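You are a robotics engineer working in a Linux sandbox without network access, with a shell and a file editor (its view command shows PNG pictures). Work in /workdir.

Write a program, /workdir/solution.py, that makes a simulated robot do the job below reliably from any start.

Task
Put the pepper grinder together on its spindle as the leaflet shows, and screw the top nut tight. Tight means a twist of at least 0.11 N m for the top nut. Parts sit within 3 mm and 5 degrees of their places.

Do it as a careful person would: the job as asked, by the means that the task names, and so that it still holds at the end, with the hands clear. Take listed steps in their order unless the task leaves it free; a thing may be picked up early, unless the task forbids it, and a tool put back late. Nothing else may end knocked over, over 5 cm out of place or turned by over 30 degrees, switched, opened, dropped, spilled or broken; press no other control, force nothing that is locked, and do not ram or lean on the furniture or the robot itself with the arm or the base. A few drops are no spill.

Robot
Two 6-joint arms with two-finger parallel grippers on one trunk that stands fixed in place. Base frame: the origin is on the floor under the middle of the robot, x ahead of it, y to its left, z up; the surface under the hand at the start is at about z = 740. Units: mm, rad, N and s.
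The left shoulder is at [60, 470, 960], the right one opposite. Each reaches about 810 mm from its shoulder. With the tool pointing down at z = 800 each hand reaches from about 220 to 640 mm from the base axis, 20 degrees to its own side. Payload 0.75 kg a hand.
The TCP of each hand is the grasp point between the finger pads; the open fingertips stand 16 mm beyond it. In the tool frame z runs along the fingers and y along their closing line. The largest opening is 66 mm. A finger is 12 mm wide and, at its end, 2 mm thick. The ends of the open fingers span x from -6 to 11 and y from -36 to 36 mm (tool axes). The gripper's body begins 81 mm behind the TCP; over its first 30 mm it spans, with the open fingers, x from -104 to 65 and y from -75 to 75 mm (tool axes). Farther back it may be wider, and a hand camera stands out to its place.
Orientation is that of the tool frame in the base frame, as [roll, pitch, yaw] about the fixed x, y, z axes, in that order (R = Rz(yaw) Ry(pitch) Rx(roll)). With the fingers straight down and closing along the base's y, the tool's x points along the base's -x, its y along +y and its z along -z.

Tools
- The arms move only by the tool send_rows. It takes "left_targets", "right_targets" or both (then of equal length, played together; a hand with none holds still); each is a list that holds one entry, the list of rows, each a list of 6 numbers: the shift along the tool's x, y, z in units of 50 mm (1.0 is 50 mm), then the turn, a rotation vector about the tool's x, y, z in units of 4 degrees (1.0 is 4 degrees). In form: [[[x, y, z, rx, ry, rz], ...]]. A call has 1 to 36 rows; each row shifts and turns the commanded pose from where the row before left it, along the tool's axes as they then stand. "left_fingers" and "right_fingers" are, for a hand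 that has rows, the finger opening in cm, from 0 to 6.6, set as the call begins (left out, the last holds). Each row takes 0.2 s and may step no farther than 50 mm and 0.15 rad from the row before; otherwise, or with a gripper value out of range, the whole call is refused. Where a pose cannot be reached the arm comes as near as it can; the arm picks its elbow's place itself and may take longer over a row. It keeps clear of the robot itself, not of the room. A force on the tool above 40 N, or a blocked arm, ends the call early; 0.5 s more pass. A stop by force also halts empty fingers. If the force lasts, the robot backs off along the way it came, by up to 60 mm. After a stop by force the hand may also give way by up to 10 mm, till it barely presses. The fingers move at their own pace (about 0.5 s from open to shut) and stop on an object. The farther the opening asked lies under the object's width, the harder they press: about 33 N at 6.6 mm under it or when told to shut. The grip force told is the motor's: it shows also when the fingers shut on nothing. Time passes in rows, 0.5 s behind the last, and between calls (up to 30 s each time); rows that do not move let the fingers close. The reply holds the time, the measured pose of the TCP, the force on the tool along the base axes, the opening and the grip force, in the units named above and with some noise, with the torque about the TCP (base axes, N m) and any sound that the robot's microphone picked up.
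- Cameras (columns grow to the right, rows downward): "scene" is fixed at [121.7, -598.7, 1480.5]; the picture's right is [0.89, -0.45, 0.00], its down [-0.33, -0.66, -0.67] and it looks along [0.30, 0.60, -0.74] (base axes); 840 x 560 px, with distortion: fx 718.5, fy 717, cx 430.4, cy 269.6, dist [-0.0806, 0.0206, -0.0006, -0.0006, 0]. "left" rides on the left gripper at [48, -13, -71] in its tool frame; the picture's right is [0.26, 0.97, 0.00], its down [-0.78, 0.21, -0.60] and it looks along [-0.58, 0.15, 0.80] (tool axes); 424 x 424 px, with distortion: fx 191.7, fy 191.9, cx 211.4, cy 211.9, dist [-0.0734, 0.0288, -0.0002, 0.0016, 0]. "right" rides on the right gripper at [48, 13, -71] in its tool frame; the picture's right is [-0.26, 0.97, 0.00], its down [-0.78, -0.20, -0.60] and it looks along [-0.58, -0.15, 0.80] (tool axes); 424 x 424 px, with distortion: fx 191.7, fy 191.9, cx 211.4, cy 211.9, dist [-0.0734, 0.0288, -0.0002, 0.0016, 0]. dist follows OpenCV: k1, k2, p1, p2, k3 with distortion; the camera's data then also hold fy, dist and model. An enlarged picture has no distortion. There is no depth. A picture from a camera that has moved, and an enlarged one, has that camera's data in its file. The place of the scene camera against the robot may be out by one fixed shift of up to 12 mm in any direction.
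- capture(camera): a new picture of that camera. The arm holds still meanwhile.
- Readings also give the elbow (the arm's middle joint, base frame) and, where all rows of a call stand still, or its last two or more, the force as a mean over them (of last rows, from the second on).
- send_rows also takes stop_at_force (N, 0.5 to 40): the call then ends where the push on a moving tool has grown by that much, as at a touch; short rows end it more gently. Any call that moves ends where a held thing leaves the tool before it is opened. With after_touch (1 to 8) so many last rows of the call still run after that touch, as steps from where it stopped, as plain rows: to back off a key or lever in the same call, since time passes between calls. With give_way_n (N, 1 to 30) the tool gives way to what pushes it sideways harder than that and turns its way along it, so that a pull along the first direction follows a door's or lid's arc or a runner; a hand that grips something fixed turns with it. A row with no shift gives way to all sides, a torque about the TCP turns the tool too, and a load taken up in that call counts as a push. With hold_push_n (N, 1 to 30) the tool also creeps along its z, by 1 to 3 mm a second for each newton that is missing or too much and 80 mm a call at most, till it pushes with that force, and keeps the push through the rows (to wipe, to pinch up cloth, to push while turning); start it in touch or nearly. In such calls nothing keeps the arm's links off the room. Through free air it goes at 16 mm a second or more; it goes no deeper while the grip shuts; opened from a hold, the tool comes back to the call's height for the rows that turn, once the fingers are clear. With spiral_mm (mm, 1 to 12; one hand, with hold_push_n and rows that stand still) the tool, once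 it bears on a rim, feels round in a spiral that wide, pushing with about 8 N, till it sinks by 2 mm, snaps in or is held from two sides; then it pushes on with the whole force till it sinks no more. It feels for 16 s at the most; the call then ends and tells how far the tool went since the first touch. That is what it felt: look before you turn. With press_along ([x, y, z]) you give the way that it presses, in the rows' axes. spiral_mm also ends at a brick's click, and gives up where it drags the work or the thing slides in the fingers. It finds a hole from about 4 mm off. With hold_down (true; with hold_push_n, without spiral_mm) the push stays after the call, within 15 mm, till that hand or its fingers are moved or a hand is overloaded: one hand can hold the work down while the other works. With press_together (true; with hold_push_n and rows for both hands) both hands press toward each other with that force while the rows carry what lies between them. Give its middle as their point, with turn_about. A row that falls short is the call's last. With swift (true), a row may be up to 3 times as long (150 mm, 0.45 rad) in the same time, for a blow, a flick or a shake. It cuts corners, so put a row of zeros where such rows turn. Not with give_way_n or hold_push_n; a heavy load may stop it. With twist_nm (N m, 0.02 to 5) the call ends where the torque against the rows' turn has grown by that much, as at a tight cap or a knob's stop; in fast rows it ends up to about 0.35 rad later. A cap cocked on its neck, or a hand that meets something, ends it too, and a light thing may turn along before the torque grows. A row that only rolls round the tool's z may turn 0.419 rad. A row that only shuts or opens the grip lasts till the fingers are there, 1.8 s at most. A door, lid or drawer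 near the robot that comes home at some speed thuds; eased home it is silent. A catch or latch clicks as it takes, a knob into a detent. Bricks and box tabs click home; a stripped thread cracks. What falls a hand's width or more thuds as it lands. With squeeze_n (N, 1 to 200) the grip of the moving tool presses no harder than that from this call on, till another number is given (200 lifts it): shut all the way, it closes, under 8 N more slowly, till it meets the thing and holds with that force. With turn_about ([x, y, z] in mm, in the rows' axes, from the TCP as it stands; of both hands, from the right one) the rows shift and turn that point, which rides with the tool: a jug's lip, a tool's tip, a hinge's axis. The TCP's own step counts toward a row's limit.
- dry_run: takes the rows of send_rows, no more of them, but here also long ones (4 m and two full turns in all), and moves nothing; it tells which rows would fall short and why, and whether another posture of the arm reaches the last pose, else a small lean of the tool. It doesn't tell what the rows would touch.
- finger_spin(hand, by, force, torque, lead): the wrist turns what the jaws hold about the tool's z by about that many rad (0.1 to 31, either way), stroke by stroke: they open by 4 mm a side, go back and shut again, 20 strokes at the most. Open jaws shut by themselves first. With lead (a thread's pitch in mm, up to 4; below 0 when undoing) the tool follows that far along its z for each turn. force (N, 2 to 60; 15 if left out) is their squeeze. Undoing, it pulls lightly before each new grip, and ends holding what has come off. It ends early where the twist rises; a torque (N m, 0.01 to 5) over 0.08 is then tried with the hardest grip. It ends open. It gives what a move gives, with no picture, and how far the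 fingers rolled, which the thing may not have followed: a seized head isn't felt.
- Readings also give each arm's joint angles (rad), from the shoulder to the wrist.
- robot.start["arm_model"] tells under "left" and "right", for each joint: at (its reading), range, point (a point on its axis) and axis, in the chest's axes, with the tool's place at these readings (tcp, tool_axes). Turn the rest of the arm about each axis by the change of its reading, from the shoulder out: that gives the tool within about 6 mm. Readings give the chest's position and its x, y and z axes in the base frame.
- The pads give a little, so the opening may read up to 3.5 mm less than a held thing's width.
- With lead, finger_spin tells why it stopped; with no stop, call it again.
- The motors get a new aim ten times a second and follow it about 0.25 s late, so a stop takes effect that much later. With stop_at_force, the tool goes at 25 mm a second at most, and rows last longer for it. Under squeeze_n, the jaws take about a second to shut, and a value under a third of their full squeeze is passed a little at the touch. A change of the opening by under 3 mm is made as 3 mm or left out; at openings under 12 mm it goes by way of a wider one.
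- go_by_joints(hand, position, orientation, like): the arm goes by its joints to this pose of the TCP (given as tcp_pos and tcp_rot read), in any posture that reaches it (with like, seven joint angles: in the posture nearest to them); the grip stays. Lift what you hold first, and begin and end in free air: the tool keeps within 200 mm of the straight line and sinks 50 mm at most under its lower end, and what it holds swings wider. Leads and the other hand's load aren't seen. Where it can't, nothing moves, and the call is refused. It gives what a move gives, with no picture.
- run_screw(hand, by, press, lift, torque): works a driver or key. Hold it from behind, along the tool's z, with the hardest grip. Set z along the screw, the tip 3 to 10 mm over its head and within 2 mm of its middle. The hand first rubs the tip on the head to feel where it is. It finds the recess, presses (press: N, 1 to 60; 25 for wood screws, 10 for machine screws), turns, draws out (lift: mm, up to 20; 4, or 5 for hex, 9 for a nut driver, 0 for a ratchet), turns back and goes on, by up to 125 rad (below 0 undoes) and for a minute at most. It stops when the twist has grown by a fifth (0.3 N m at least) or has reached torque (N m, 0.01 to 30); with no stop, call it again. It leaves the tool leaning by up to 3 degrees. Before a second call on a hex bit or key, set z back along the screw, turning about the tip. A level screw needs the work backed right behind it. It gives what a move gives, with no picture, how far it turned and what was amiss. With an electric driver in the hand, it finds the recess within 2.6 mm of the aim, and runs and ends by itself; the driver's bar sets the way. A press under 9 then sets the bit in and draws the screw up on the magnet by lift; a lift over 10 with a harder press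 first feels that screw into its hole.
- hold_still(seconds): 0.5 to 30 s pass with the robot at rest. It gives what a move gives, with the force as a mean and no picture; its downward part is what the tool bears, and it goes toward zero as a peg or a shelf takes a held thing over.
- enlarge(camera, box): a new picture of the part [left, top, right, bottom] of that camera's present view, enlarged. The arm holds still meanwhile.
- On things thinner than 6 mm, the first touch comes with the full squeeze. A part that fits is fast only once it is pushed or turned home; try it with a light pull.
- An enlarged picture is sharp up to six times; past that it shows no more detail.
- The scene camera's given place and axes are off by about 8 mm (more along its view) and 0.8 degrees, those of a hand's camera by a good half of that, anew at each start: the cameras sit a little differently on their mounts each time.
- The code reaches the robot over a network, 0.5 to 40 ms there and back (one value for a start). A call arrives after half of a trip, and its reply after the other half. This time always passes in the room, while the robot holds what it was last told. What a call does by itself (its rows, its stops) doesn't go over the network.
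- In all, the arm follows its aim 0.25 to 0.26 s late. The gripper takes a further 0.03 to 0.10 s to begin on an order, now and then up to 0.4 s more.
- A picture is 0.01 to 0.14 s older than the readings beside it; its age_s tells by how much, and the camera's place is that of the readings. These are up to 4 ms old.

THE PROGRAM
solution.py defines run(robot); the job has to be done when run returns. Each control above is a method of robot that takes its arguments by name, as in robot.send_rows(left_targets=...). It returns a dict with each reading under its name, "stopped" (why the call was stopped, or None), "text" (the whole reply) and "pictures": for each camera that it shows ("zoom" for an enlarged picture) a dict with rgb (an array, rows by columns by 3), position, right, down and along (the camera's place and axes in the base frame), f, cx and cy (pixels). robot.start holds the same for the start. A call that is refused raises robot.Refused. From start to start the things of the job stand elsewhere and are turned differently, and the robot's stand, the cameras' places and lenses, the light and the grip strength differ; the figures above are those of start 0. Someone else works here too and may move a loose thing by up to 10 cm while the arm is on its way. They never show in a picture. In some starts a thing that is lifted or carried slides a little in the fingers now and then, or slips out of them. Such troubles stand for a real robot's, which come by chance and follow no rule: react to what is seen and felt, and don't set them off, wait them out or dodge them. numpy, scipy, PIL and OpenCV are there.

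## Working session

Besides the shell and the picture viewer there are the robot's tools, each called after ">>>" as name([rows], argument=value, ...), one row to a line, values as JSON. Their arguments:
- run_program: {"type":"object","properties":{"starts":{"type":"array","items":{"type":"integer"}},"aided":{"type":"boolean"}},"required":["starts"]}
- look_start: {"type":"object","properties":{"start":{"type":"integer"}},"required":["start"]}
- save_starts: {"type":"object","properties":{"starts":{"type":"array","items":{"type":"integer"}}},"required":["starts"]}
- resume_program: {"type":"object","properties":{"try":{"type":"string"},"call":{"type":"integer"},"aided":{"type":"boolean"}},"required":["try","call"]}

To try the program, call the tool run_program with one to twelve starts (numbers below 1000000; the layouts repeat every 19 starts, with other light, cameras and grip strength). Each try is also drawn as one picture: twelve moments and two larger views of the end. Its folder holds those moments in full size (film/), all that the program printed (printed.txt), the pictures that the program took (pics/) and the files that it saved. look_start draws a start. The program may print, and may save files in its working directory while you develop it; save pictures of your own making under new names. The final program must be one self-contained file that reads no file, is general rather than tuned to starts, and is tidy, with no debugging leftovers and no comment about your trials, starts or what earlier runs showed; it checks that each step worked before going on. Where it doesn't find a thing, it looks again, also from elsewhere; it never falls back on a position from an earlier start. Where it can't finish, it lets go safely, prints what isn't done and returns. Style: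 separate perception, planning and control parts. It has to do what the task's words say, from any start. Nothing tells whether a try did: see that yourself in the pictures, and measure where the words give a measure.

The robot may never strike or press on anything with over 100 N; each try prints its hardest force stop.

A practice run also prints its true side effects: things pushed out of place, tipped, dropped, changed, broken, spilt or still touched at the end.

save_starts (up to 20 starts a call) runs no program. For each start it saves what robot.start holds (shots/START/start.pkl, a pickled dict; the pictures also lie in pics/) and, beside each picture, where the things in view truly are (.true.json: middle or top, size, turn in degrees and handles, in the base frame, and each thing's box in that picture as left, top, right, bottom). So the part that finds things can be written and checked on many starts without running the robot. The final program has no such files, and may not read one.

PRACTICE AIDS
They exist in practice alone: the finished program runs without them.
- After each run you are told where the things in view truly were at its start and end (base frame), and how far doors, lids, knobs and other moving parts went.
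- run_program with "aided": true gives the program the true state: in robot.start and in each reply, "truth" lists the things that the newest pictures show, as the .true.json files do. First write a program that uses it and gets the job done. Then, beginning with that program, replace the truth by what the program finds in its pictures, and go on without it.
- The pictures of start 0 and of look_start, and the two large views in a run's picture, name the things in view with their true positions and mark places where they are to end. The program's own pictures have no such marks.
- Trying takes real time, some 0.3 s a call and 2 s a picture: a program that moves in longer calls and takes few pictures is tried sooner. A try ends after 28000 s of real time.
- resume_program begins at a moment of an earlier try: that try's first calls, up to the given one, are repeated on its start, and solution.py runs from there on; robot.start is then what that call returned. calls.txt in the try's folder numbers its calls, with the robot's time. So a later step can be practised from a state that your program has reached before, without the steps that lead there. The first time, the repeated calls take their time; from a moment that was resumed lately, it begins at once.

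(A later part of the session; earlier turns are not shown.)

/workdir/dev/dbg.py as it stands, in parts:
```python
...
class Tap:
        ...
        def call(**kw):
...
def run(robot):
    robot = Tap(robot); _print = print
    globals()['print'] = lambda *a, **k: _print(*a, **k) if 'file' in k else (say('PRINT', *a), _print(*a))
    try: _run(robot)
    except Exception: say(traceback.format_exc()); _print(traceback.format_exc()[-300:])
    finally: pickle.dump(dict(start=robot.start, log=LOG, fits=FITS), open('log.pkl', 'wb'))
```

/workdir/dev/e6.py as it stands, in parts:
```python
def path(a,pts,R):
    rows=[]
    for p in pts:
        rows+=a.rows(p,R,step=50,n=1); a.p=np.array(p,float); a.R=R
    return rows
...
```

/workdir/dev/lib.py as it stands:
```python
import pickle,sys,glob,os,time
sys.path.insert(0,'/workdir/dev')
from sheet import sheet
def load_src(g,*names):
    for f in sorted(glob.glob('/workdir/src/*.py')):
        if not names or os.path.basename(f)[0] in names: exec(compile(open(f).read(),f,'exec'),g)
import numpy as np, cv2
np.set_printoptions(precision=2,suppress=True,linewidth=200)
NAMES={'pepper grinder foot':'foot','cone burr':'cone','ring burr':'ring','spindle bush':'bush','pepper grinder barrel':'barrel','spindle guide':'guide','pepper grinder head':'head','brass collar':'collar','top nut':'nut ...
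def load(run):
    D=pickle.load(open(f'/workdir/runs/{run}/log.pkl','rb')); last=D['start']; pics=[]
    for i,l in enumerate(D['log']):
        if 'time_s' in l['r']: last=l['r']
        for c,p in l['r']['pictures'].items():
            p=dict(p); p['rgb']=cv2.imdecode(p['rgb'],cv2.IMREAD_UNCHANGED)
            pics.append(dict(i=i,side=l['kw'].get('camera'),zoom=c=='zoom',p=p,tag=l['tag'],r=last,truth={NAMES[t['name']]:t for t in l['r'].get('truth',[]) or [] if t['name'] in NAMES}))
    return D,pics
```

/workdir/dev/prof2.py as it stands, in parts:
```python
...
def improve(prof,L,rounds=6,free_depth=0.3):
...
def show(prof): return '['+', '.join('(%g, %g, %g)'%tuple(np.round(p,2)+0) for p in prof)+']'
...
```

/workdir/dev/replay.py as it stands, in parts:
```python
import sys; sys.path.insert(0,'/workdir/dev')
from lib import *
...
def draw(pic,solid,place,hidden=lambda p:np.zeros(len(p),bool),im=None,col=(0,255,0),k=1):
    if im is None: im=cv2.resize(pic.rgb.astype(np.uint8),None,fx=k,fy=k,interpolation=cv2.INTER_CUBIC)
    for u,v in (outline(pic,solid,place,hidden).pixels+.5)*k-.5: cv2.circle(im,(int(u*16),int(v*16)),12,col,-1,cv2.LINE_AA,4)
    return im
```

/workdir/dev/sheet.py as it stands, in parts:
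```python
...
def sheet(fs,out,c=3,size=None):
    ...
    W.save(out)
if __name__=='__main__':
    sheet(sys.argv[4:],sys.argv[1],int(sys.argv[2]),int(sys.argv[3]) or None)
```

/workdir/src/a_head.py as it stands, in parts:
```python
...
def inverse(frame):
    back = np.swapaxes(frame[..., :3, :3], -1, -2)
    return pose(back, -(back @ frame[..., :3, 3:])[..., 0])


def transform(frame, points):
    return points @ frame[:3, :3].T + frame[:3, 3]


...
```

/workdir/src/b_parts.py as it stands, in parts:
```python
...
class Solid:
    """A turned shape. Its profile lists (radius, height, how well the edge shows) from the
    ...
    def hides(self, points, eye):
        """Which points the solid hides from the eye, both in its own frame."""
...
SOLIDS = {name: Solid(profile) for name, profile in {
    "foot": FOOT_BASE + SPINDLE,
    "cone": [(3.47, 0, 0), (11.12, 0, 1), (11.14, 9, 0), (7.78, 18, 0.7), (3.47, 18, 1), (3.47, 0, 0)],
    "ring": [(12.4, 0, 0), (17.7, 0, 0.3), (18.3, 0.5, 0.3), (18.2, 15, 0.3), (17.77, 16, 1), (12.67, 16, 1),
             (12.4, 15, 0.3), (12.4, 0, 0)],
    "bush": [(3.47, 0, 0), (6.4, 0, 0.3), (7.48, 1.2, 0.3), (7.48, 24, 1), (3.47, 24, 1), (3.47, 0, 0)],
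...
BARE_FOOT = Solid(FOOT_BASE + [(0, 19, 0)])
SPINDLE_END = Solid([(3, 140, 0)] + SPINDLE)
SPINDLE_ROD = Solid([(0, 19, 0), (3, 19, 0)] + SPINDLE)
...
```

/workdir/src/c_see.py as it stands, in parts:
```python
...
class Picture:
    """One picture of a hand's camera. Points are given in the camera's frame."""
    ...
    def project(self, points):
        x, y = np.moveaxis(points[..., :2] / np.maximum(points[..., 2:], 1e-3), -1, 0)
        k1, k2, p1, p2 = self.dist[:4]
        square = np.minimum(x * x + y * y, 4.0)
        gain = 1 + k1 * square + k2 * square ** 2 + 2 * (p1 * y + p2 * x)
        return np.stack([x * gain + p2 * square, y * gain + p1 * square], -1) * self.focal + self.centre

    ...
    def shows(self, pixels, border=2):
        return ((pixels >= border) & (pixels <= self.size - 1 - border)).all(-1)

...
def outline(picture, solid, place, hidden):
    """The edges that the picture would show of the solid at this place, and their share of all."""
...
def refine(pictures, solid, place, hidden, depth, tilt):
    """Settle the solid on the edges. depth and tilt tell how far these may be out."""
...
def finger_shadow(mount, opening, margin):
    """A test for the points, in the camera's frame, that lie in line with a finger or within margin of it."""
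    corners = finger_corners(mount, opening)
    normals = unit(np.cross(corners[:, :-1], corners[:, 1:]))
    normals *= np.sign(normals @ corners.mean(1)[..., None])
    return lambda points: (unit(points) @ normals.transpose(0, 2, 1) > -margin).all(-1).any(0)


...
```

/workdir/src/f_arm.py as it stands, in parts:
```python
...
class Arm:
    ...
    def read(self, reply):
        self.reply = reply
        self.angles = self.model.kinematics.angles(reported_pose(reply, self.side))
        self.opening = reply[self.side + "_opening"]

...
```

View /workdir/start0/pics/000_scene.png

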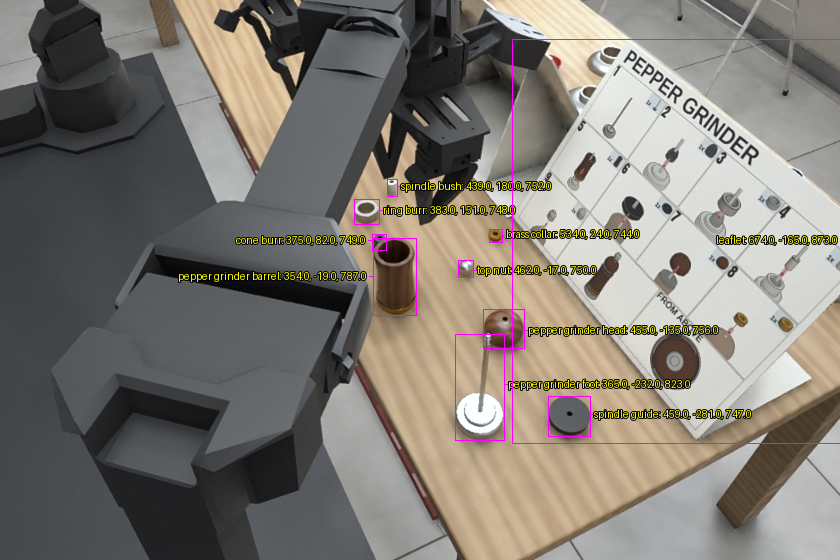

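```bash
cd /workdir && cat dev/sheet.py && cat > dev/showfit.py <<'E'
"""showfit.py run out call[:name] ... : draw guess (red) and fit (green) on the zoom of logged fits"""
import sys; sys.path.insert(0,'/workdir/dev')
from replay import *
def solid_of(n): return {'base':BARE_FOOT,'tip':SPINDLE_END,'?':SPINDLE_ROD}.get(n) or SOLIDS[n]
def pics_for(P,call):
    """wide picture and the zooms of the view to which this fit belongs"""
    before=[p for p in P if p['i']<call]
    k=max(i for i,p in enumerate(before) if not p['zoom'])
    return before[k],before[k+1:]
def hidden_of(f):
    fingers=finger_shadow(f['mount'],f['opening'],0.02)
    fr=[(solid_of(n),inverse(p)) for n,p in f['others']]
    return lambda pts: np.any([fingers(pts)]+[s.hides(transform(q,pts),q[:3,3]) for s,q in fr],0)
def best_zoom(P,f):
    w,zs=pics_for(P,f['call']); wide=Picture(w['p']); so=solid_of(f['name'])
    pts=outline(wide,so,f['fit'],hidden_of(f)).points
    if len(pts)==0: return wide,wide
    return wide,max([Picture(z['p']) for z in zs]+[wide],key=lambda z:z.focal[0]*z.shows(z.project(pts)).mean()**6)
if __name__=='__main__':
    D,P=load(sys.argv[1]); ims=[]
    for a in sys.argv[3:]:
        c,_,n=a.partition(':')
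        for f in D['fits']:
            if f['call']==int(c) and (not n or n.rstrip('w') in (f['name'],'')):
                wide,z=best_zoom(P,f); so=solid_of(f['name'])
                if a.endswith('w'): ims.append(draw(wide,so,f['fit'],hidden_of(f)))
                im=draw(z,so,f['fit'],hidden_of(f)); im=cv2.resize(im,(424,424),interpolation=cv2.INTER_AREA)
                cv2.putText(im,'%d %s %.2f'%(f['call'],f['name'],f['score']),(5,18),0,.6,(255,255,0),2); ims.append(im)
    while len(ims)%min(len(ims),4): ims.append(ims[0]*0)
    k=min(len(ims),4)
    cv2.imwrite('/workdir/view/'+sys.argv[2]+'.png',np.vstack([np.hstack(ims[i:i+k]) for i in range(0,len(ims),k)])[...,::-1])
E
OMP_NUM_THREADS=1 python3 dev/showfit.py 012_start11 a 320:tipw 319:base 283:tip
```

```text
import sys,glob
from PIL import Image, ImageDraw
def sheet(fs,out,c=3,size=None):
    ims=[Image.open(x).convert('RGB') if isinstance(x,str) else Image.fromarray(x) for x in fs]
    if size: ims=[i.resize((size,int(size*i.height/i.width)),Image.LANCZOS) for i in ims]
    w=max(i.width for i in ims);h=max(i.height for i in ims)
    W=Image.new('RGB',(w*c,h*((len(ims)+c-1)//c)))
    for i,m in enumerate(ims):
        if isinstance(fs[i],str): ImageDraw.Draw(m).text((3,3),fs[i].split('/')[-1],fill=(0,255,0))
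        W.paste(m,((i%c)*w,(i//c)*h))
    W.save(out)
if __name__=='__main__':
    sheet(sys.argv[4:],sys.argv[1],int(sys.argv[2]),int(sys.argv[3]) or None)
```

View /workdir/view/a.png

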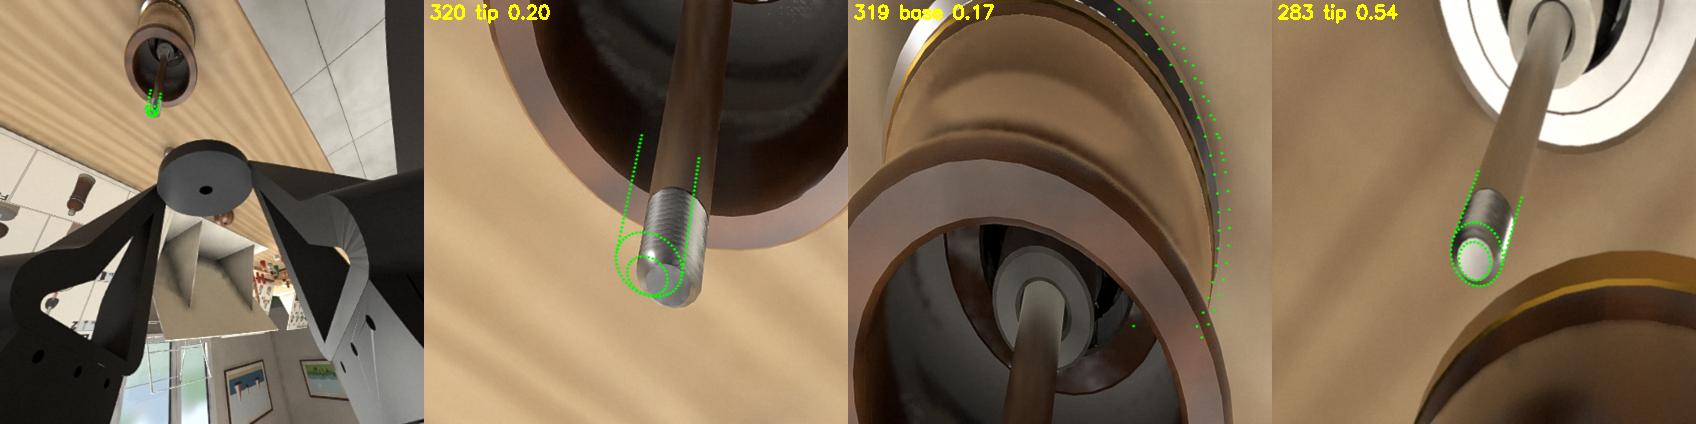

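```bash
cd /workdir && cat dev/prof2.py dev/prof.py; OMP_NUM_THREADS=1 python3 - <<'E'
import pickle
for r in ['012_start3','012_start11']:
    D=pickle.load(open(f'/workdir/runs/{r}/log.pkl','rb'))
    print(r,[(f['call'],f['name'],round(f['score'],2)) for f in D['fits']])
E
```

```text
exec(open('/workdir/dev/prof.py').read().split("if __name__")[0])
NO=lambda p:np.zeros(len(p),bool)
def improve(prof,L,rounds=6,free_depth=0.3):
    prof=np.array(prof,float); p0=prof.copy(); n=len(prof); L=[[o[0],o[1].copy(),o[3] if len(o)>3 else NO] for o in L]
    for it in range(rounds):
        so=Solid(prof); H=np.zeros((2*n,2*n)); g=np.zeros(2*n); sc=[]
        for o in L:
            z,pl,hid=o; f=refine([z],so,pl,hid,free_depth,.003); pl=f.place; sc.append(f.score)
            s=outline(z,so,pl,hid); k=z.focal[0]/np.linalg.norm(pl[:3,3])
            if len(s.points)<10: continue
            off,st=z.edges_across(s.pixels,s.normals,1.5*k,.8); w=max(.6,k*(.5 if it<2 else .3 if it<4 else .15))
            m=st**2*np.exp(-.5*(off/w)**2); r=(m*off).sum(1)/(m.sum(1)+1e-9); W=m.max(1)*np.maximum(s.weights,.5)/w**2
            sl=((z.project(s.points[:,None]+.01*np.eye(3))-s.pixels[:,None])*s.normals[:,None]).sum(-1)/.01
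            q=transform(inverse(pl),s.points); rz=np.c_[np.hypot(q[:,0],q[:,1]),q[:,2]]; a=prof[:-1,:2]; d=np.diff(prof[:,:2],axis=0)
            t=np.clip(((rz[:,None]-a)*d).sum(-1)/(d*d).sum(-1),0,1); i=np.linalg.norm(a+t[...,None]*d-rz[:,None],axis=-1).argmin(1); t=t[np.arange(len(i)),i]
            dr=(sl*(unit(q*[1,1,0])@pl[:3,:3].T)).sum(1); dz=sl@pl[:3,2]; J=np.zeros((len(i),2*n)); ar=np.arange(len(i))
            for j,tt in ((i,1-t),(i+1,t)): J[ar,2*j]+=tt*dr; J[ar,2*j+1]+=tt*dz
            sight=unit(pl[:3,3]); B=sl; A=(B.T*W)@B+np.outer(sight,sight)/free_depth**2*4+np.eye(3)*4; C=(J.T*W)@B
            H+=(J.T*W)@J-C@np.linalg.solve(A,C.T); g+=J.T@(W*r)-C@np.linalg.solve(A,B.T@(W*r))
        pr=np.full((n,2),30.); pr[(p0[:,1]==0)|(p0[:,1]==p0[:,1].max()),1]=1e9; pr[p0[:,0]==0,0]=1e9; pr=pr.ravel()
        prof[:,:2]+=np.linalg.solve(H+np.diag(pr),g-pr*(prof-p0)[:,:2].ravel()*.3).reshape(-1,2)
        if p0[0,0]==p0[-1,0] and p0[0,0]>0: prof[0,0]=prof[-1,0]=prof[-2,0]
        if it in(0,rounds-1): print('  score',np.percentile(sc,[10,50,90]))
    return prof
def show(prof): return '['+', '.join('(%g, %g, %g)'%tuple(np.round(p,2)+0) for p in prof)+']'
if __name__=='__main__':
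    O=collect(['011_start1%d'%i for i in (0,1,2,4,6,7)])
    P={n:np.c_[s.r,s.z,s.crease] for n,s in SOLIDS.items()}; P['foot']=np.c_[BARE_FOOT.r,BARE_FOOT.z,BARE_FOOT.crease]
    P['head']=[(3.5,0,0),(23,0,0),(25.8,3,0),(26.3,8,0),(26.3,14,0),(25.3,20,0),(22.8,24.3,0),(19.3,27.5,0),(14,30.3,0),(9,32,0),(3.5,32,1),(3.5,0,0)]
    P['nut']=[(0,0,0),(9.5,0,.3),(10.3,.8,.3),(10.3,7,0),(10.3,12,0),(9.7,15,0),(8.3,17.5,0),(6.4,19.2,0),(4,20,0),(0,20,0)]
    for n in sys.argv[1:]:
        L=sorted(O[n],key=lambda o:-o[2])[:40]; print(n,len(L)); print(show(improve(P[n],L)))
exec(open('/workdir/dev/replay.py').read())
def collect(runs):
    out={n:[] for n in SOLIDS}
    for run in runs:
        D,M,V,T=views(run); E,marks=pickle.load(open(f'runs/{run}/ba.pkl','rb'))
        for s in SIDES: M[s].errors=E[s]
        for v in V:
            for n,so in SOLIDS.items():
                so=BARE_FOOT if n=='foot' else so
                pl=inverse(v.camera)@pose(np.eye(3),[*marks[n],740]); pts=transform(pl,so.shell())
                if pts[:,2].min()<30: continue
                z=v.zoom(pts)
                if z is v.wide or not z.shows(z.project(pts)).all() or v.fingers()(pts).any(): continue
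                out[n].append((z,pl,z.focal[0]/np.linalg.norm(pl[:3,3])))
    return out
def crop(z,so,pl,size=330):
    u=z.project(transform(pl,so.shell())); m=(u.min(0)+u.max(0))/2; h=np.ptp(u,axis=0).max()/2+8; k=size/2/h
    im=cv2.warpAffine(z.rgb.astype(np.uint8),np.array([[k,0,size/2-k*m[0]],[0,k,size/2-k*m[1]]]),(size,size),flags=cv2.INTER_CUBIC)
    for a,b in (outline(z,so,pl,lambda p:np.zeros(len(p),bool)).pixels-m)*k+size/2: cv2.circle(im,(int(a*16),int(b*16)),12,(0,255,0),-1,cv2.LINE_AA,4)
    return im
if __name__=='__main__':
    O=collect(['011_start10','011_start11','011_start16']); ims=[]
    for n in sys.argv[1:]:
        so=BARE_FOOT if n=='foot' else SOLIDS[n]
        L=sorted(O[n],key=lambda o:-o[2]*np.sin(angle_between(-o[1][:3,3],o[1][:3,2]))**1.5)[:5]
        ims+=[crop(z,so,pl) for z,pl,_ in L]
    sheet(ims,'view/a.png',5)
012_start3 [(139, 'base', np.float64(0.72)), (147, 'foot', np.float64(0.67)), (150, 'foot', np.float64(0.71)), (157, 'base', np.float64(0.71)), (160, 'cone', np.float64(0.76)), (167, 'cone', np.float64(0.87)), (170, 'cone', np.float64(0.89)), (171, 'base', np.float64(0.68)), (172, 'tip', np.float64(0.65)), (175, 'cone', np.float64(0.88)), (176, 'base', np.float64(0.77)), (177, 'tip', np.float64(0.57)), (199, 'cone', np.float64(0.75)), (203, 'ring', np.float64(0.6)), (212, 'ring', np.float64(0.8)), (215, 'ring', np.float64(0.74)), (216, 'base', np.float64(0.79)), (217, 'tip', np.float64(0.51)), (220, 'ring', np.float64(0.74)), (221, 'base', np.float64(0.76)), (222, 'tip', np.float64(0.65)), (236, 'ring', np.float64(0.66)), (240, 'bush', np.float64(0.78)), (251, 'bush', np.float64(0.6)), (254, 'bush', np.float64(0.6)), (255, 'base', np.float64(0.45)), (256, 'tip', np.float64(0.61)), (259, 'bush', np.float64(0.58)), (260, 'base',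 np.float64(0.64)), (261, 'tip', np.float64(0.66)), (276, 'bush', np.float64(0.75)), (279, 'barrel', np.float64(0.74)), (288, 'barrel', np.float64(0.72)), (291, 'barrel', np.float64(0.67)), (291, 'base', 0.0), (292, 'tip', np.float64(0.47)), (295, 'barrel', np.float64(0.65)), (296, 'base', np.float64(0.2)), (297, 'tip', np.float64(0.54)), (312, 'barrel', np.float64(0.72)), (315, 'guide', np.float64(0.87)), (324, 'guide', np.float64(0.92)), (327, 'guide', np.float64(0.77)), (328, 'base', np.float64(0.42)), (329, 'tip', np.float64(0.6)), (332, 'guide', np.float64(0.82)), (333, 'base', np.float64(0.21)), (334, 'tip', np.float64(0.56)), (348, 'guide', np.float64(0.78)), (351, 'head', np.float64(0.7)), (360, 'head', np.float64(0.44)), (363, 'head', np.float64(0.49)), (364, 'base', np.float64(0.46)), (365, 'tip', np.float64(0.57)), (368, 'head', np.float64(0.54)), (369, 'base', np.float64(0.27)), (370, 'tip', np.float64(0.6)), (385, 'head', np.float64(0.47)), (386, 'base', np.float64(0.49)), (387, 'tip', np.float64(0.56)), (390, 'head', np.float64(0.49)), (391, 'base', np.float64(0.28)), (392, 'tip', np.float64(0.57)), (407, 'head', np.float64(0.56)), (411, 'collar', np.float64(0.73)), (420, 'collar', np.float64(0.85)), (423, 'collar', np.float64(0.79)), (424, 'base', np.float64(0.05)), (425, 'tip', np.float64(0.48)), (428, 'collar', np.float64(0.81)), (428, 'base', 0.0), (429, 'tip', np.float64(0.53)), (445, 'collar', np.float64(0.72)), (449, 'nut', np.float64(0.51)), (461, 'nut', np.float64(0.56)), (464, 'nut', np.float64(0.81)), (465, 'base', np.float64(0.34)), (466, 'tip', np.float64(0.61)), (469, 'nut', np.float64(0.72)), (470, 'base', np.float64(0.11)), (471, 'tip', np.float64(0.47))]
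012_start11 [(130, 'base', np.float64(0.75)), (141, 'foot', np.float64(0.69)), (144, 'foot', np.float64(0.71)), (156, 'base', np.float64(0.73)), (159, 'cone', np.float64(0.8)), (166, 'cone', np.float64(0.94)), (169, 'cone', np.float64(0.89)), (170, 'base', np.float64(0.82)), (171, 'tip', np.float64(0.7)), (174, 'cone', np.float64(0.9)), (175, 'base', np.float64(0.82)), (176, 'tip', np.float64(0.53)), (191, 'cone', np.float64(0.78)), (195, 'ring', np.float64(0.63)), (203, 'ring', np.float64(0.71)), (206, 'ring', np.float64(0.73)), (207, 'base', np.float64(0.76)), (208, 'tip', np.float64(0.67)), (211, 'ring', np.float64(0.75)), (212, 'base', np.float64(0.86)), (213, 'tip', np.float64(0.68)), (227, 'ring', np.float64(0.65)), (231, 'bush', np.float64(0.83)), (240, 'bush', np.float64(0.56)), (243, 'bush', np.float64(0.54)), (244, 'base', np.float64(0.71)), (245, 'tip', np.float64(0.71)), (248, 'bush', np.float64(0.47)), (249, 'base', np.float64(0.74)), (250, 'tip', np.float64(0.63)), (261, 'bush', np.float64(0.77)), (264, 'barrel', np.float64(0.71)), (274, 'barrel', np.float64(0.76)), (277, 'barrel', np.float64(0.72)), (278, 'base', np.float64(0.63)), (278, 'tip', np.float64(0.45)), (281, 'barrel', np.float64(0.72)), (282, 'base', np.float64(0.75)), (283, 'tip', np.float64(0.54)), (303, 'barrel', np.float64(0.74)), (307, 'guide', np.float64(0.82)), (315, 'guide', np.float64(0.94)), (318, 'guide', np.float64(0.92)), (319, 'base', np.float64(0.17)), (320, 'tip', np.float64(0.2))]
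```

```bash
cd /workdir && cat > dev/crops.py <<'E'
"""crops.py out name run... : tight crops of logged fits, raw above and with the outline below"""
import sys; sys.path.insert(0,'/workdir/dev')
from showfit import *
def gather(runs,name,tags=None):
    L=[]
    for r in runs:
        D,P=load(r)
        for f in D['fits']:
            if f['name']==name and (not tags or f['tag'] in tags):
                w,z=best_zoom(P,f); L.append((z,f['fit'],f['score'],hidden_of(f),f,r))
    return L
def crop(z,so,pl,hid,size=280,mark=True,label=''):
    pts=outline(z,so,pl,hid); u=pts.pixels
    if len(u)<3: return np.zeros((size,size,3),np.uint8)
    m=(u.min(0)+u.max(0))/2; h=np.ptp(u,axis=0).max()/2+12; k=size/2/h
    im=cv2.warpAffine(z.rgb.astype(np.uint8),np.array([[k,0,size/2-k*m[0]],[0,k,size/2-k*m[1]]]),(size,size),flags=cv2.INTER_CUBIC)
    if mark:
        for a,b in ((u-m)*k+size/2): cv2.circle(im,(int(a*16),int(b*16)),11,(0,255,0),-1,cv2.LINE_AA,4)
    cv2.putText(im,label,(3,14),0,.45,(255,255,0),1)
    return im
if __name__=='__main__':
    L=gather(sys.argv[3:],sys.argv[2]); so=solid_of(sys.argv[2])
    L=[L[i] for i in np.linspace(0,len(L)-1,min(12,len(L))).astype(int)]
    sheet([crop(z,so,pl,h,label='%s %d %.2f'%(r[4:],f['call'],s)) for z,pl,s,h,f,r in L],'/workdir/view/'+sys.argv[1]+'.png',6)
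E
OMP_NUM_THREADS=1 python3 dev/crops.py a tip 012_start3 012_start11;OMP_NUM_THREADS=1 python3 dev/crops.py b head 012_start3; OMP_NUM_THREADS=1 python3 dev/crops.py c bush 012_start3 012_start11
```

```text
(no output)
```

View /workdir/view/a.png

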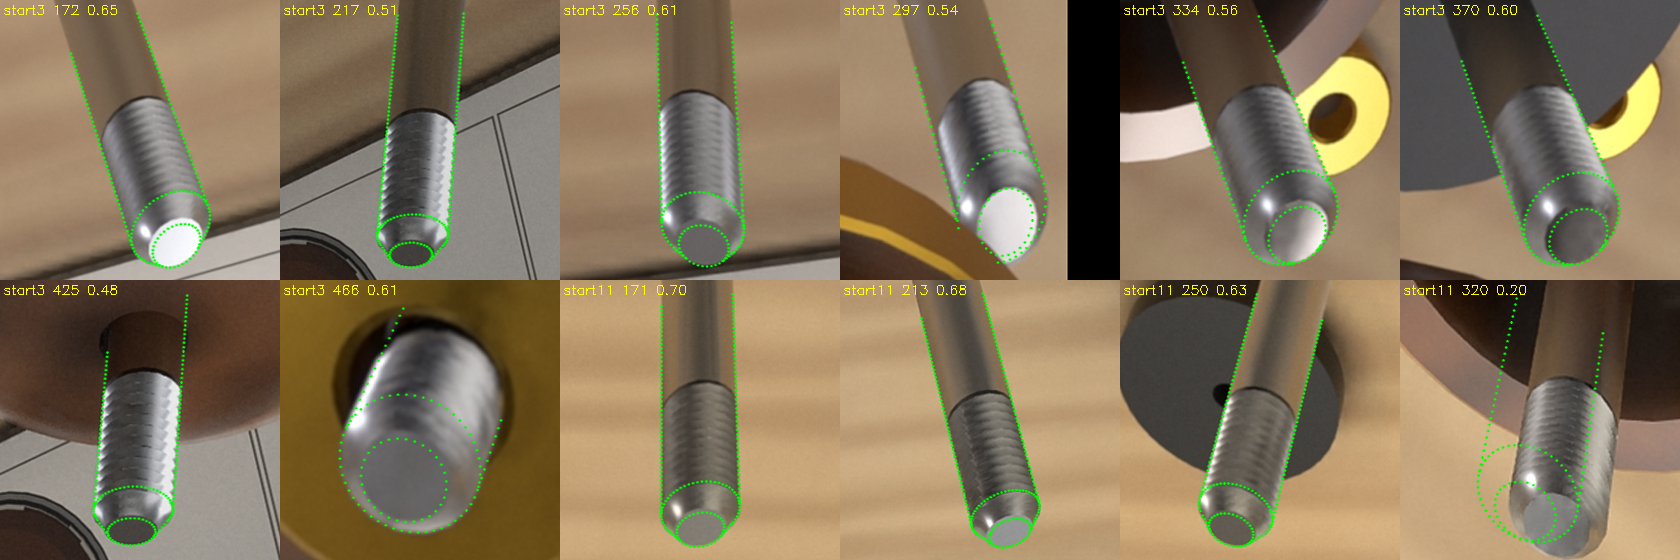

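View /workdir/view/b.png

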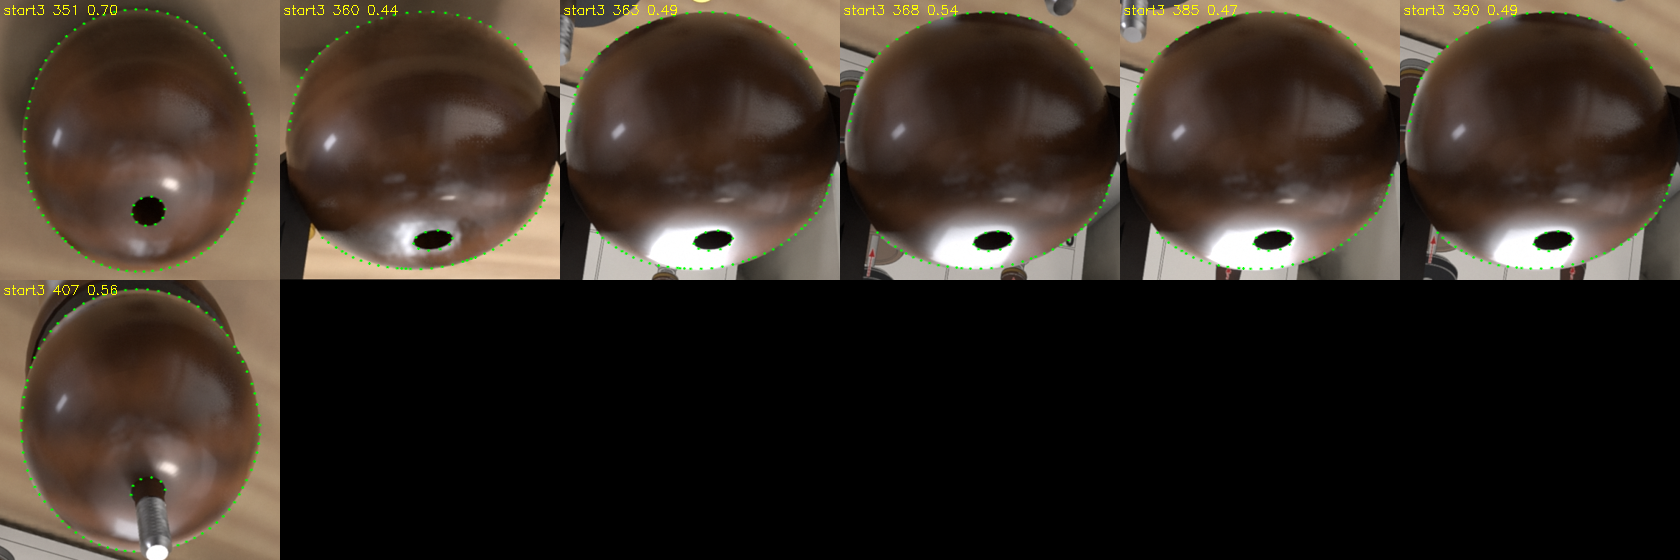

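View /workdir/view/c.png

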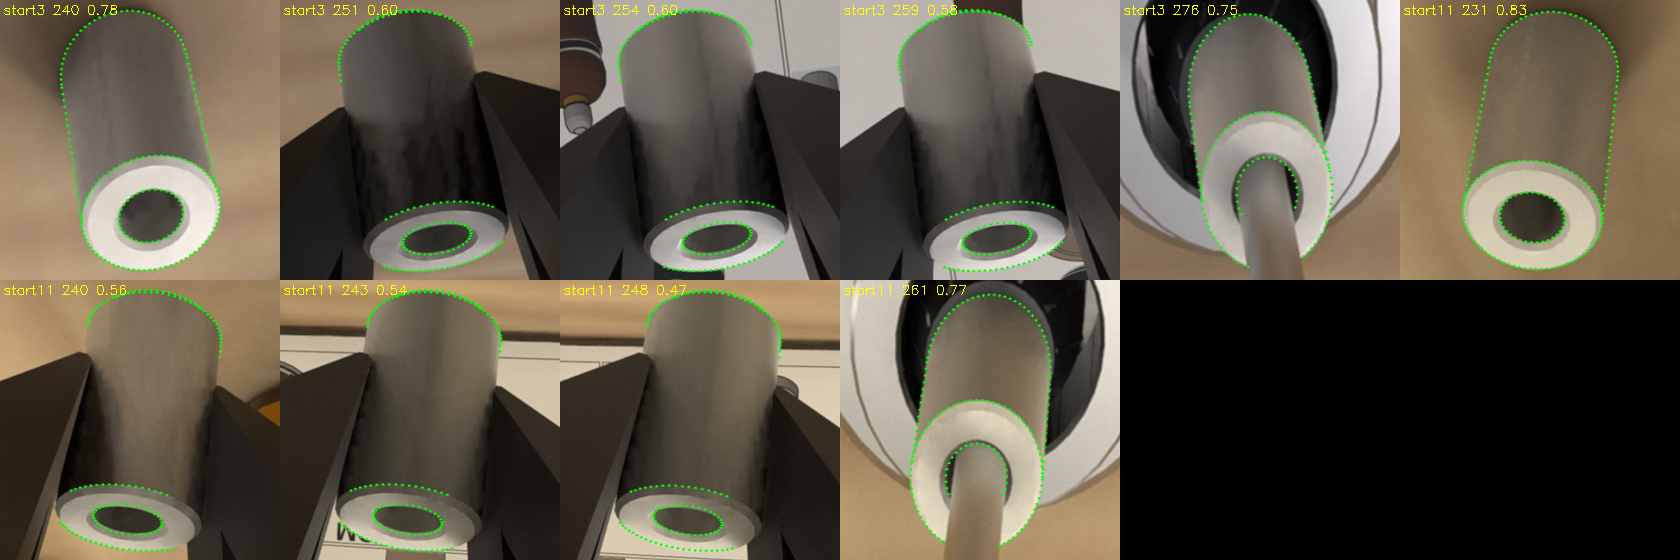

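```bash
cd /workdir && cat > dev/prof3.py <<'E'
import sys; sys.path.insert(0,'/workdir/dev')
from crops import *
src=open('/workdir/dev/prof2.py').read()
exec(src[src.index("NO=lambda"):src.index("if __name__",60)].replace("pr[(p0[:,1]==0)|","pr[(p0[:,1]==p0[:,1].min())|"))
P={n:np.c_[s.r,s.z,s.crease] for n,s in SOLIDS.items()}
P['tip']=[(3,140,0),(3,155,1),(3,164.8,0),(1.8,167,1),(0,167,0)]
P['bush']=[(3.47,0,0),(6.8,0,.3),(7.48,.7,.3),(7.48,23.3,1),(6.8,24,.5),(4.15,24,.7),(3.47,23.3,.7),(3.47,0,0)]
runs=[a for a in sys.argv[1:] if a[0]=='0']
for n in [a for a in sys.argv[1:] if a[0]!='0']:
    L=[o for o in gather(runs,n) if o[2]>.4][:60]; print(n,len(L)); new=improve(P[n],L,free_depth=1.0); print(show(new))
    so=Solid(new); ims=[]
    for z,pl,s,h,f,r in [L[i] for i in np.linspace(0,len(L)-1,6).astype(int)]:
        ft=refine([z],so,pl,h,1,.01); ims.append(crop(z,so,ft.place,h,label='%.2f'%ft.score))
    sheet(ims,'/workdir/view/%s.png'%n,6)
E
OMP_NUM_THREADS=1 python3 dev/prof3.py 012_start3 012_start11 tip bush head nut ring collar barrel; python3 dev/sheet.py view/a.png 1 0 view/tip.png view/bush.png view/nut.png view/ring.png
```

```text
tip 26
  score [0.49 0.55 0.65]
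  score [0.62 0.67 0.76]
[(2.99, 140, 0), (2.97, 155.35, 1), (2.96, 165.49, 0), (1.98, 167, 1), (0, 167, 0)]
bush 10
  score [0.6  0.65 0.72]
  score [0.73 0.75 0.84]
[(3.5, 0, 0), (7.03, 0, 0.3), (7.5, 0.45, 0.3), (7.45, 23.39, 1), (6.83, 24, 0.5), (4.09, 24, 0.7), (3.5, 23.35, 0.7), (3.5, 0, 0)]
head 7
  score [0.47 0.49 0.63]
  score [0.55 0.61 0.68]
[(3.4, 0, 0), (22.7, 0, 0), (25.37, 3.29, 0), (26.03, 8.58, 0), (25.79, 13.96, 0), (25.38, 18.17, 0), (21.86, 25.09, 0), (19.24, 27.38, 0), (14.4, 30.53, 0), (9, 32, 0), (3.4, 32, 1), (3.4, 0, 0)]
nut 4
  score [0.55 0.64 0.79]
  score [0.54 0.63 0.8 ]
[(0, 0, 0), (9.25, 0, 0.3), (10.38, 0.94, 0.3), (10.41, 12.36, 0), (9.56, 15.14, 0), (8.97, 16.8, 0), (6.2, 18.95, 0), (4, 20, 0), (0, 20, 0)]
ring 10
  score [0.63 0.72 0.75]
  score [0.63 0.75 0.8 ]
[(12.12, 0, 0), (17.71, 0, 0.3), (18.33, 0.5, 0.3), (18.33, 15.35, 0.3), (17.77, 16, 1), (12.72, 16, 1), (12.12, 15.35, 0.3), (12.12, 0, 0)]
collar 5
  score [0.74 0.78 0.83]
  score [0.58 0.6  0.69]
[(3.6, 0, 0), (9.43, 0, 0.3), (10.02, 0.4, 0.3), (10.02, 7.32, 0.3), (9.49, 8, 1), (4.07, 8, 1), (3.6, 7.32, 0.3), (3.6, 0, 0)]
barrel 10
  score [0.67 0.72 0.75]
  score [0.71 0.74 0.77]
[(20.27, 0, 0), (25.76, 0, 0.3), (27.1, 2.96, 1), (27.28, 12.36, 1), (26.25, 14.58, 0), (26.32, 17.51, 0), (24.14, 44.28, 0), (23.68, 60.07, 0), (24.34, 77.48, 0), (25.9, 89.72, 0), (25.99, 92.66, 0), (24.89, 95, 0.5), (20.27, 95, 1), (20.27, 0, 0)]
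```

View /workdir/view/a.png

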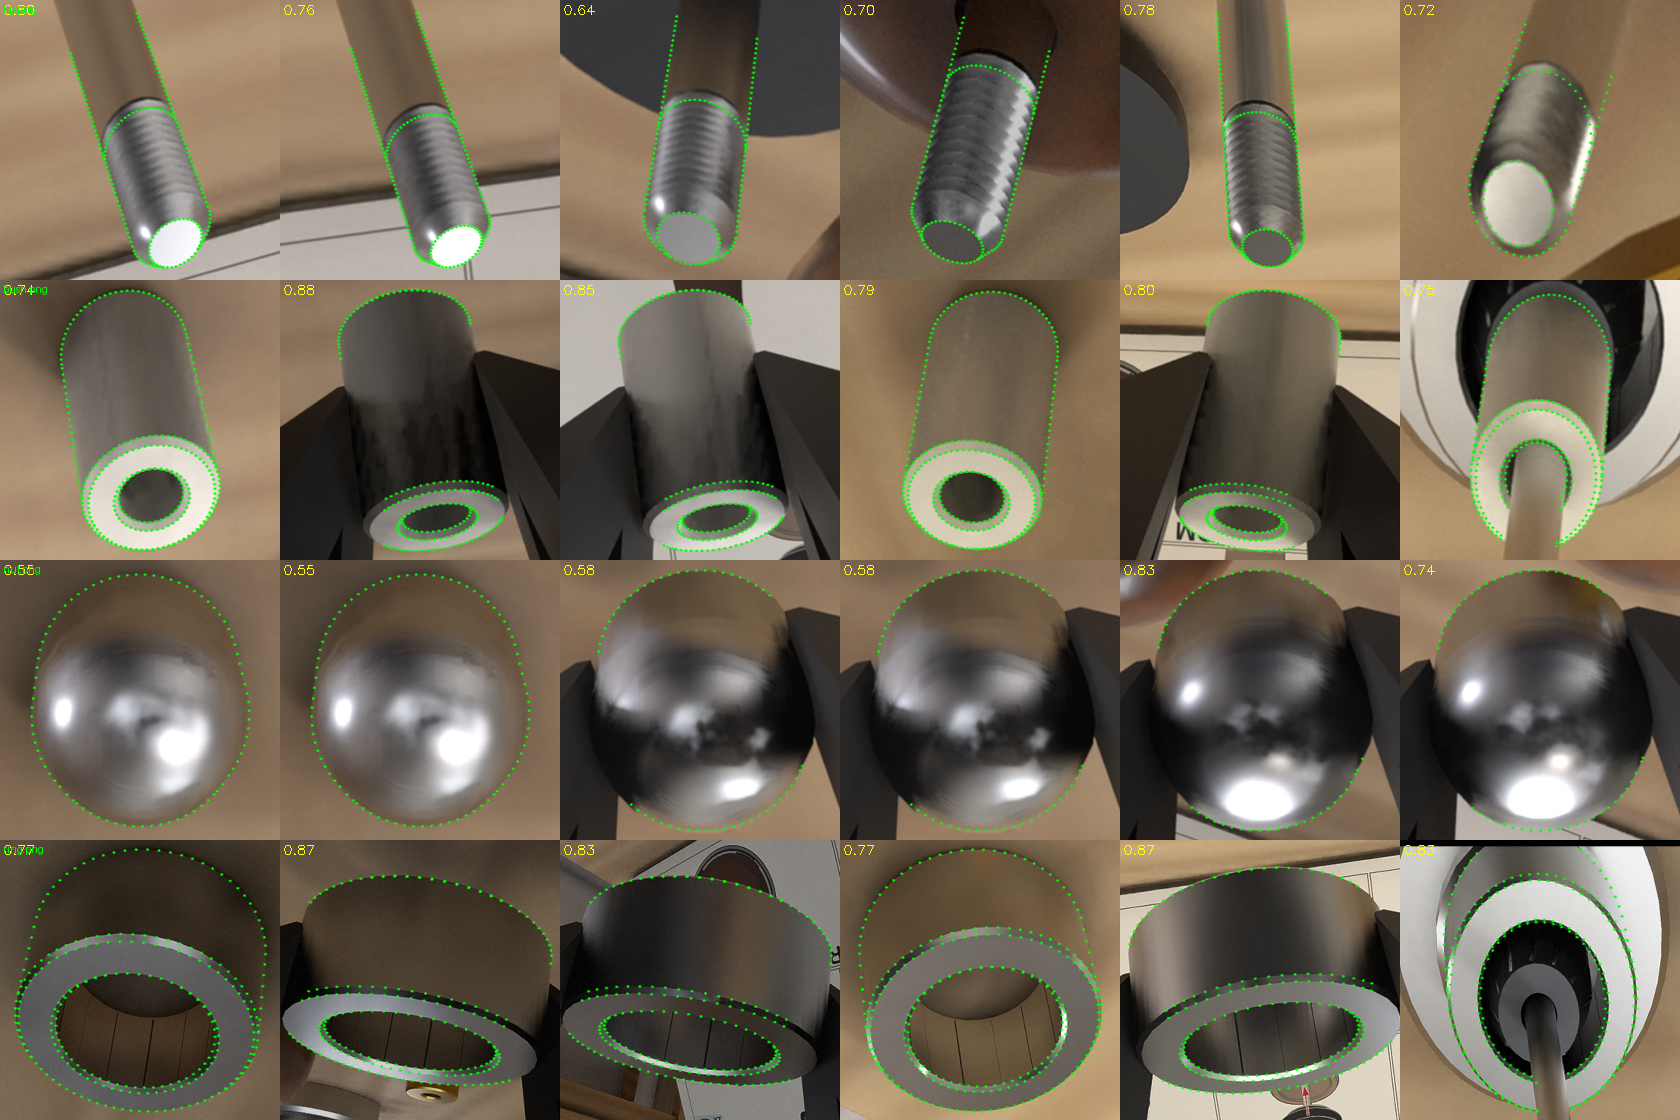

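```bash
cd /workdir && sed -i 's/(3,155,1),(3,164.8,0),(1.8,167,1)/(3,154,1),(3,165.5,0),(2,167,1)/' dev/prof3.py && OMP_NUM_THREADS=1 python3 dev/prof3.py 012_start3 012_start11 tip cone guide base 2>&1 | tail -14
```

```text
cone 10
  score [0.77 0.88 0.91]
  score [0.76 0.87 0.9 ]
[(3.47, 0, 0), (11.07, 0, 1), (11.14, 8.93, 0), (7.77, 18, 0.7), (3.47, 18, 1), (3.47, 0, 0)]
guide 8
  score [0.78 0.85 0.93]
  score [0.79 0.86 0.93]
[(3.48, 0, 0), (17.2, 0, 0), (19.6, 2.3, 0), (19.6, 7, 0), (24.47, 7, 1), (24.48, 15, 0.5), (3.48, 15, 1), (3.48, 0, 0)]
base 21
Traceback (most recent call last):
  File "/workdir/dev/prof3.py", line 10, in <module>
    L=[o for o in gather(runs,n) if o[2]>.4][:60]; print(n,len(L)); new=improve(P[n],L,free_depth=1.0); print(show(new))
                                                                                ~^^^
KeyError: 'base'
```

```bash
cd /workdir && OMP_NUM_THREADS=1 python3 dev/prof3.py 012_start3 012_start11 tip 2>&1 | tail -4; cat runs/012_start3/calls.txt | tail -3; ls runs/012_start3; python3 - <<'E'
import pickle
D=pickle.load(open('/workdir/runs/012_start3/log.pkl','rb'))
print([l['r']['text'] for l in D['log'] if l['name']=='send_rows'][-1][:1500])
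E
```

```text
tip 26
  score [0.66 0.74 0.85]
  score [0.67 0.73 0.85]
[(2.98, 140, 0), (2.98, 154.24, 1), (2.96, 165.5, 0), (1.98, 167, 1), (0, 167, 0)]
469 439.4 s enlarge
470 439.4 s enlarge
471 439.5 s enlarge
calls.txt
film
film.png
log.pkl
out.txt
pics
printed.txt
solution.py
time_s: 439.3
left_tcp_pos: [275.9, 455.2, 1046.4]
left_tcp_rot: [3.114, -0.021, 3.14]
left_contact_force: [3.0, -1.4, -0.5]
left_torque: [0.02, -0.13, 0.03]
left_opening: 40.3
left_finger_force: 0.0
left_joint angles: [0.093, -0.457, 0.0, 2.058, -0.026, 1.564, 0.089]
left_elbow: [-18.9, 477.0, 1255.0]
right_tcp_pos: [469.7, -91.6, 936.1]
right_tcp_rot: [-3.088, -0.037, -2.407]
right_contact_force: [19.7, 18.8, 2.9]
right_torque: [-0.29, 0.16, -0.02]
right_opening: 19.1
right_finger_force: 33.2
right_joint angles: [0.764, 0.862, 0.0, 0.625, -0.054, 1.695, 0.023]
right_elbow: [252.0, -285.0, 1109.9]
right joints allow a turn about the tool's z of: [2.967, -2.967]
chest position: [-0.1, 0.2, 960.1]
chest axes: [[1.0, 0.0, 0.0], [0.0, 1.0, 0.0], [0.0, 0.0, 1.0]]
```

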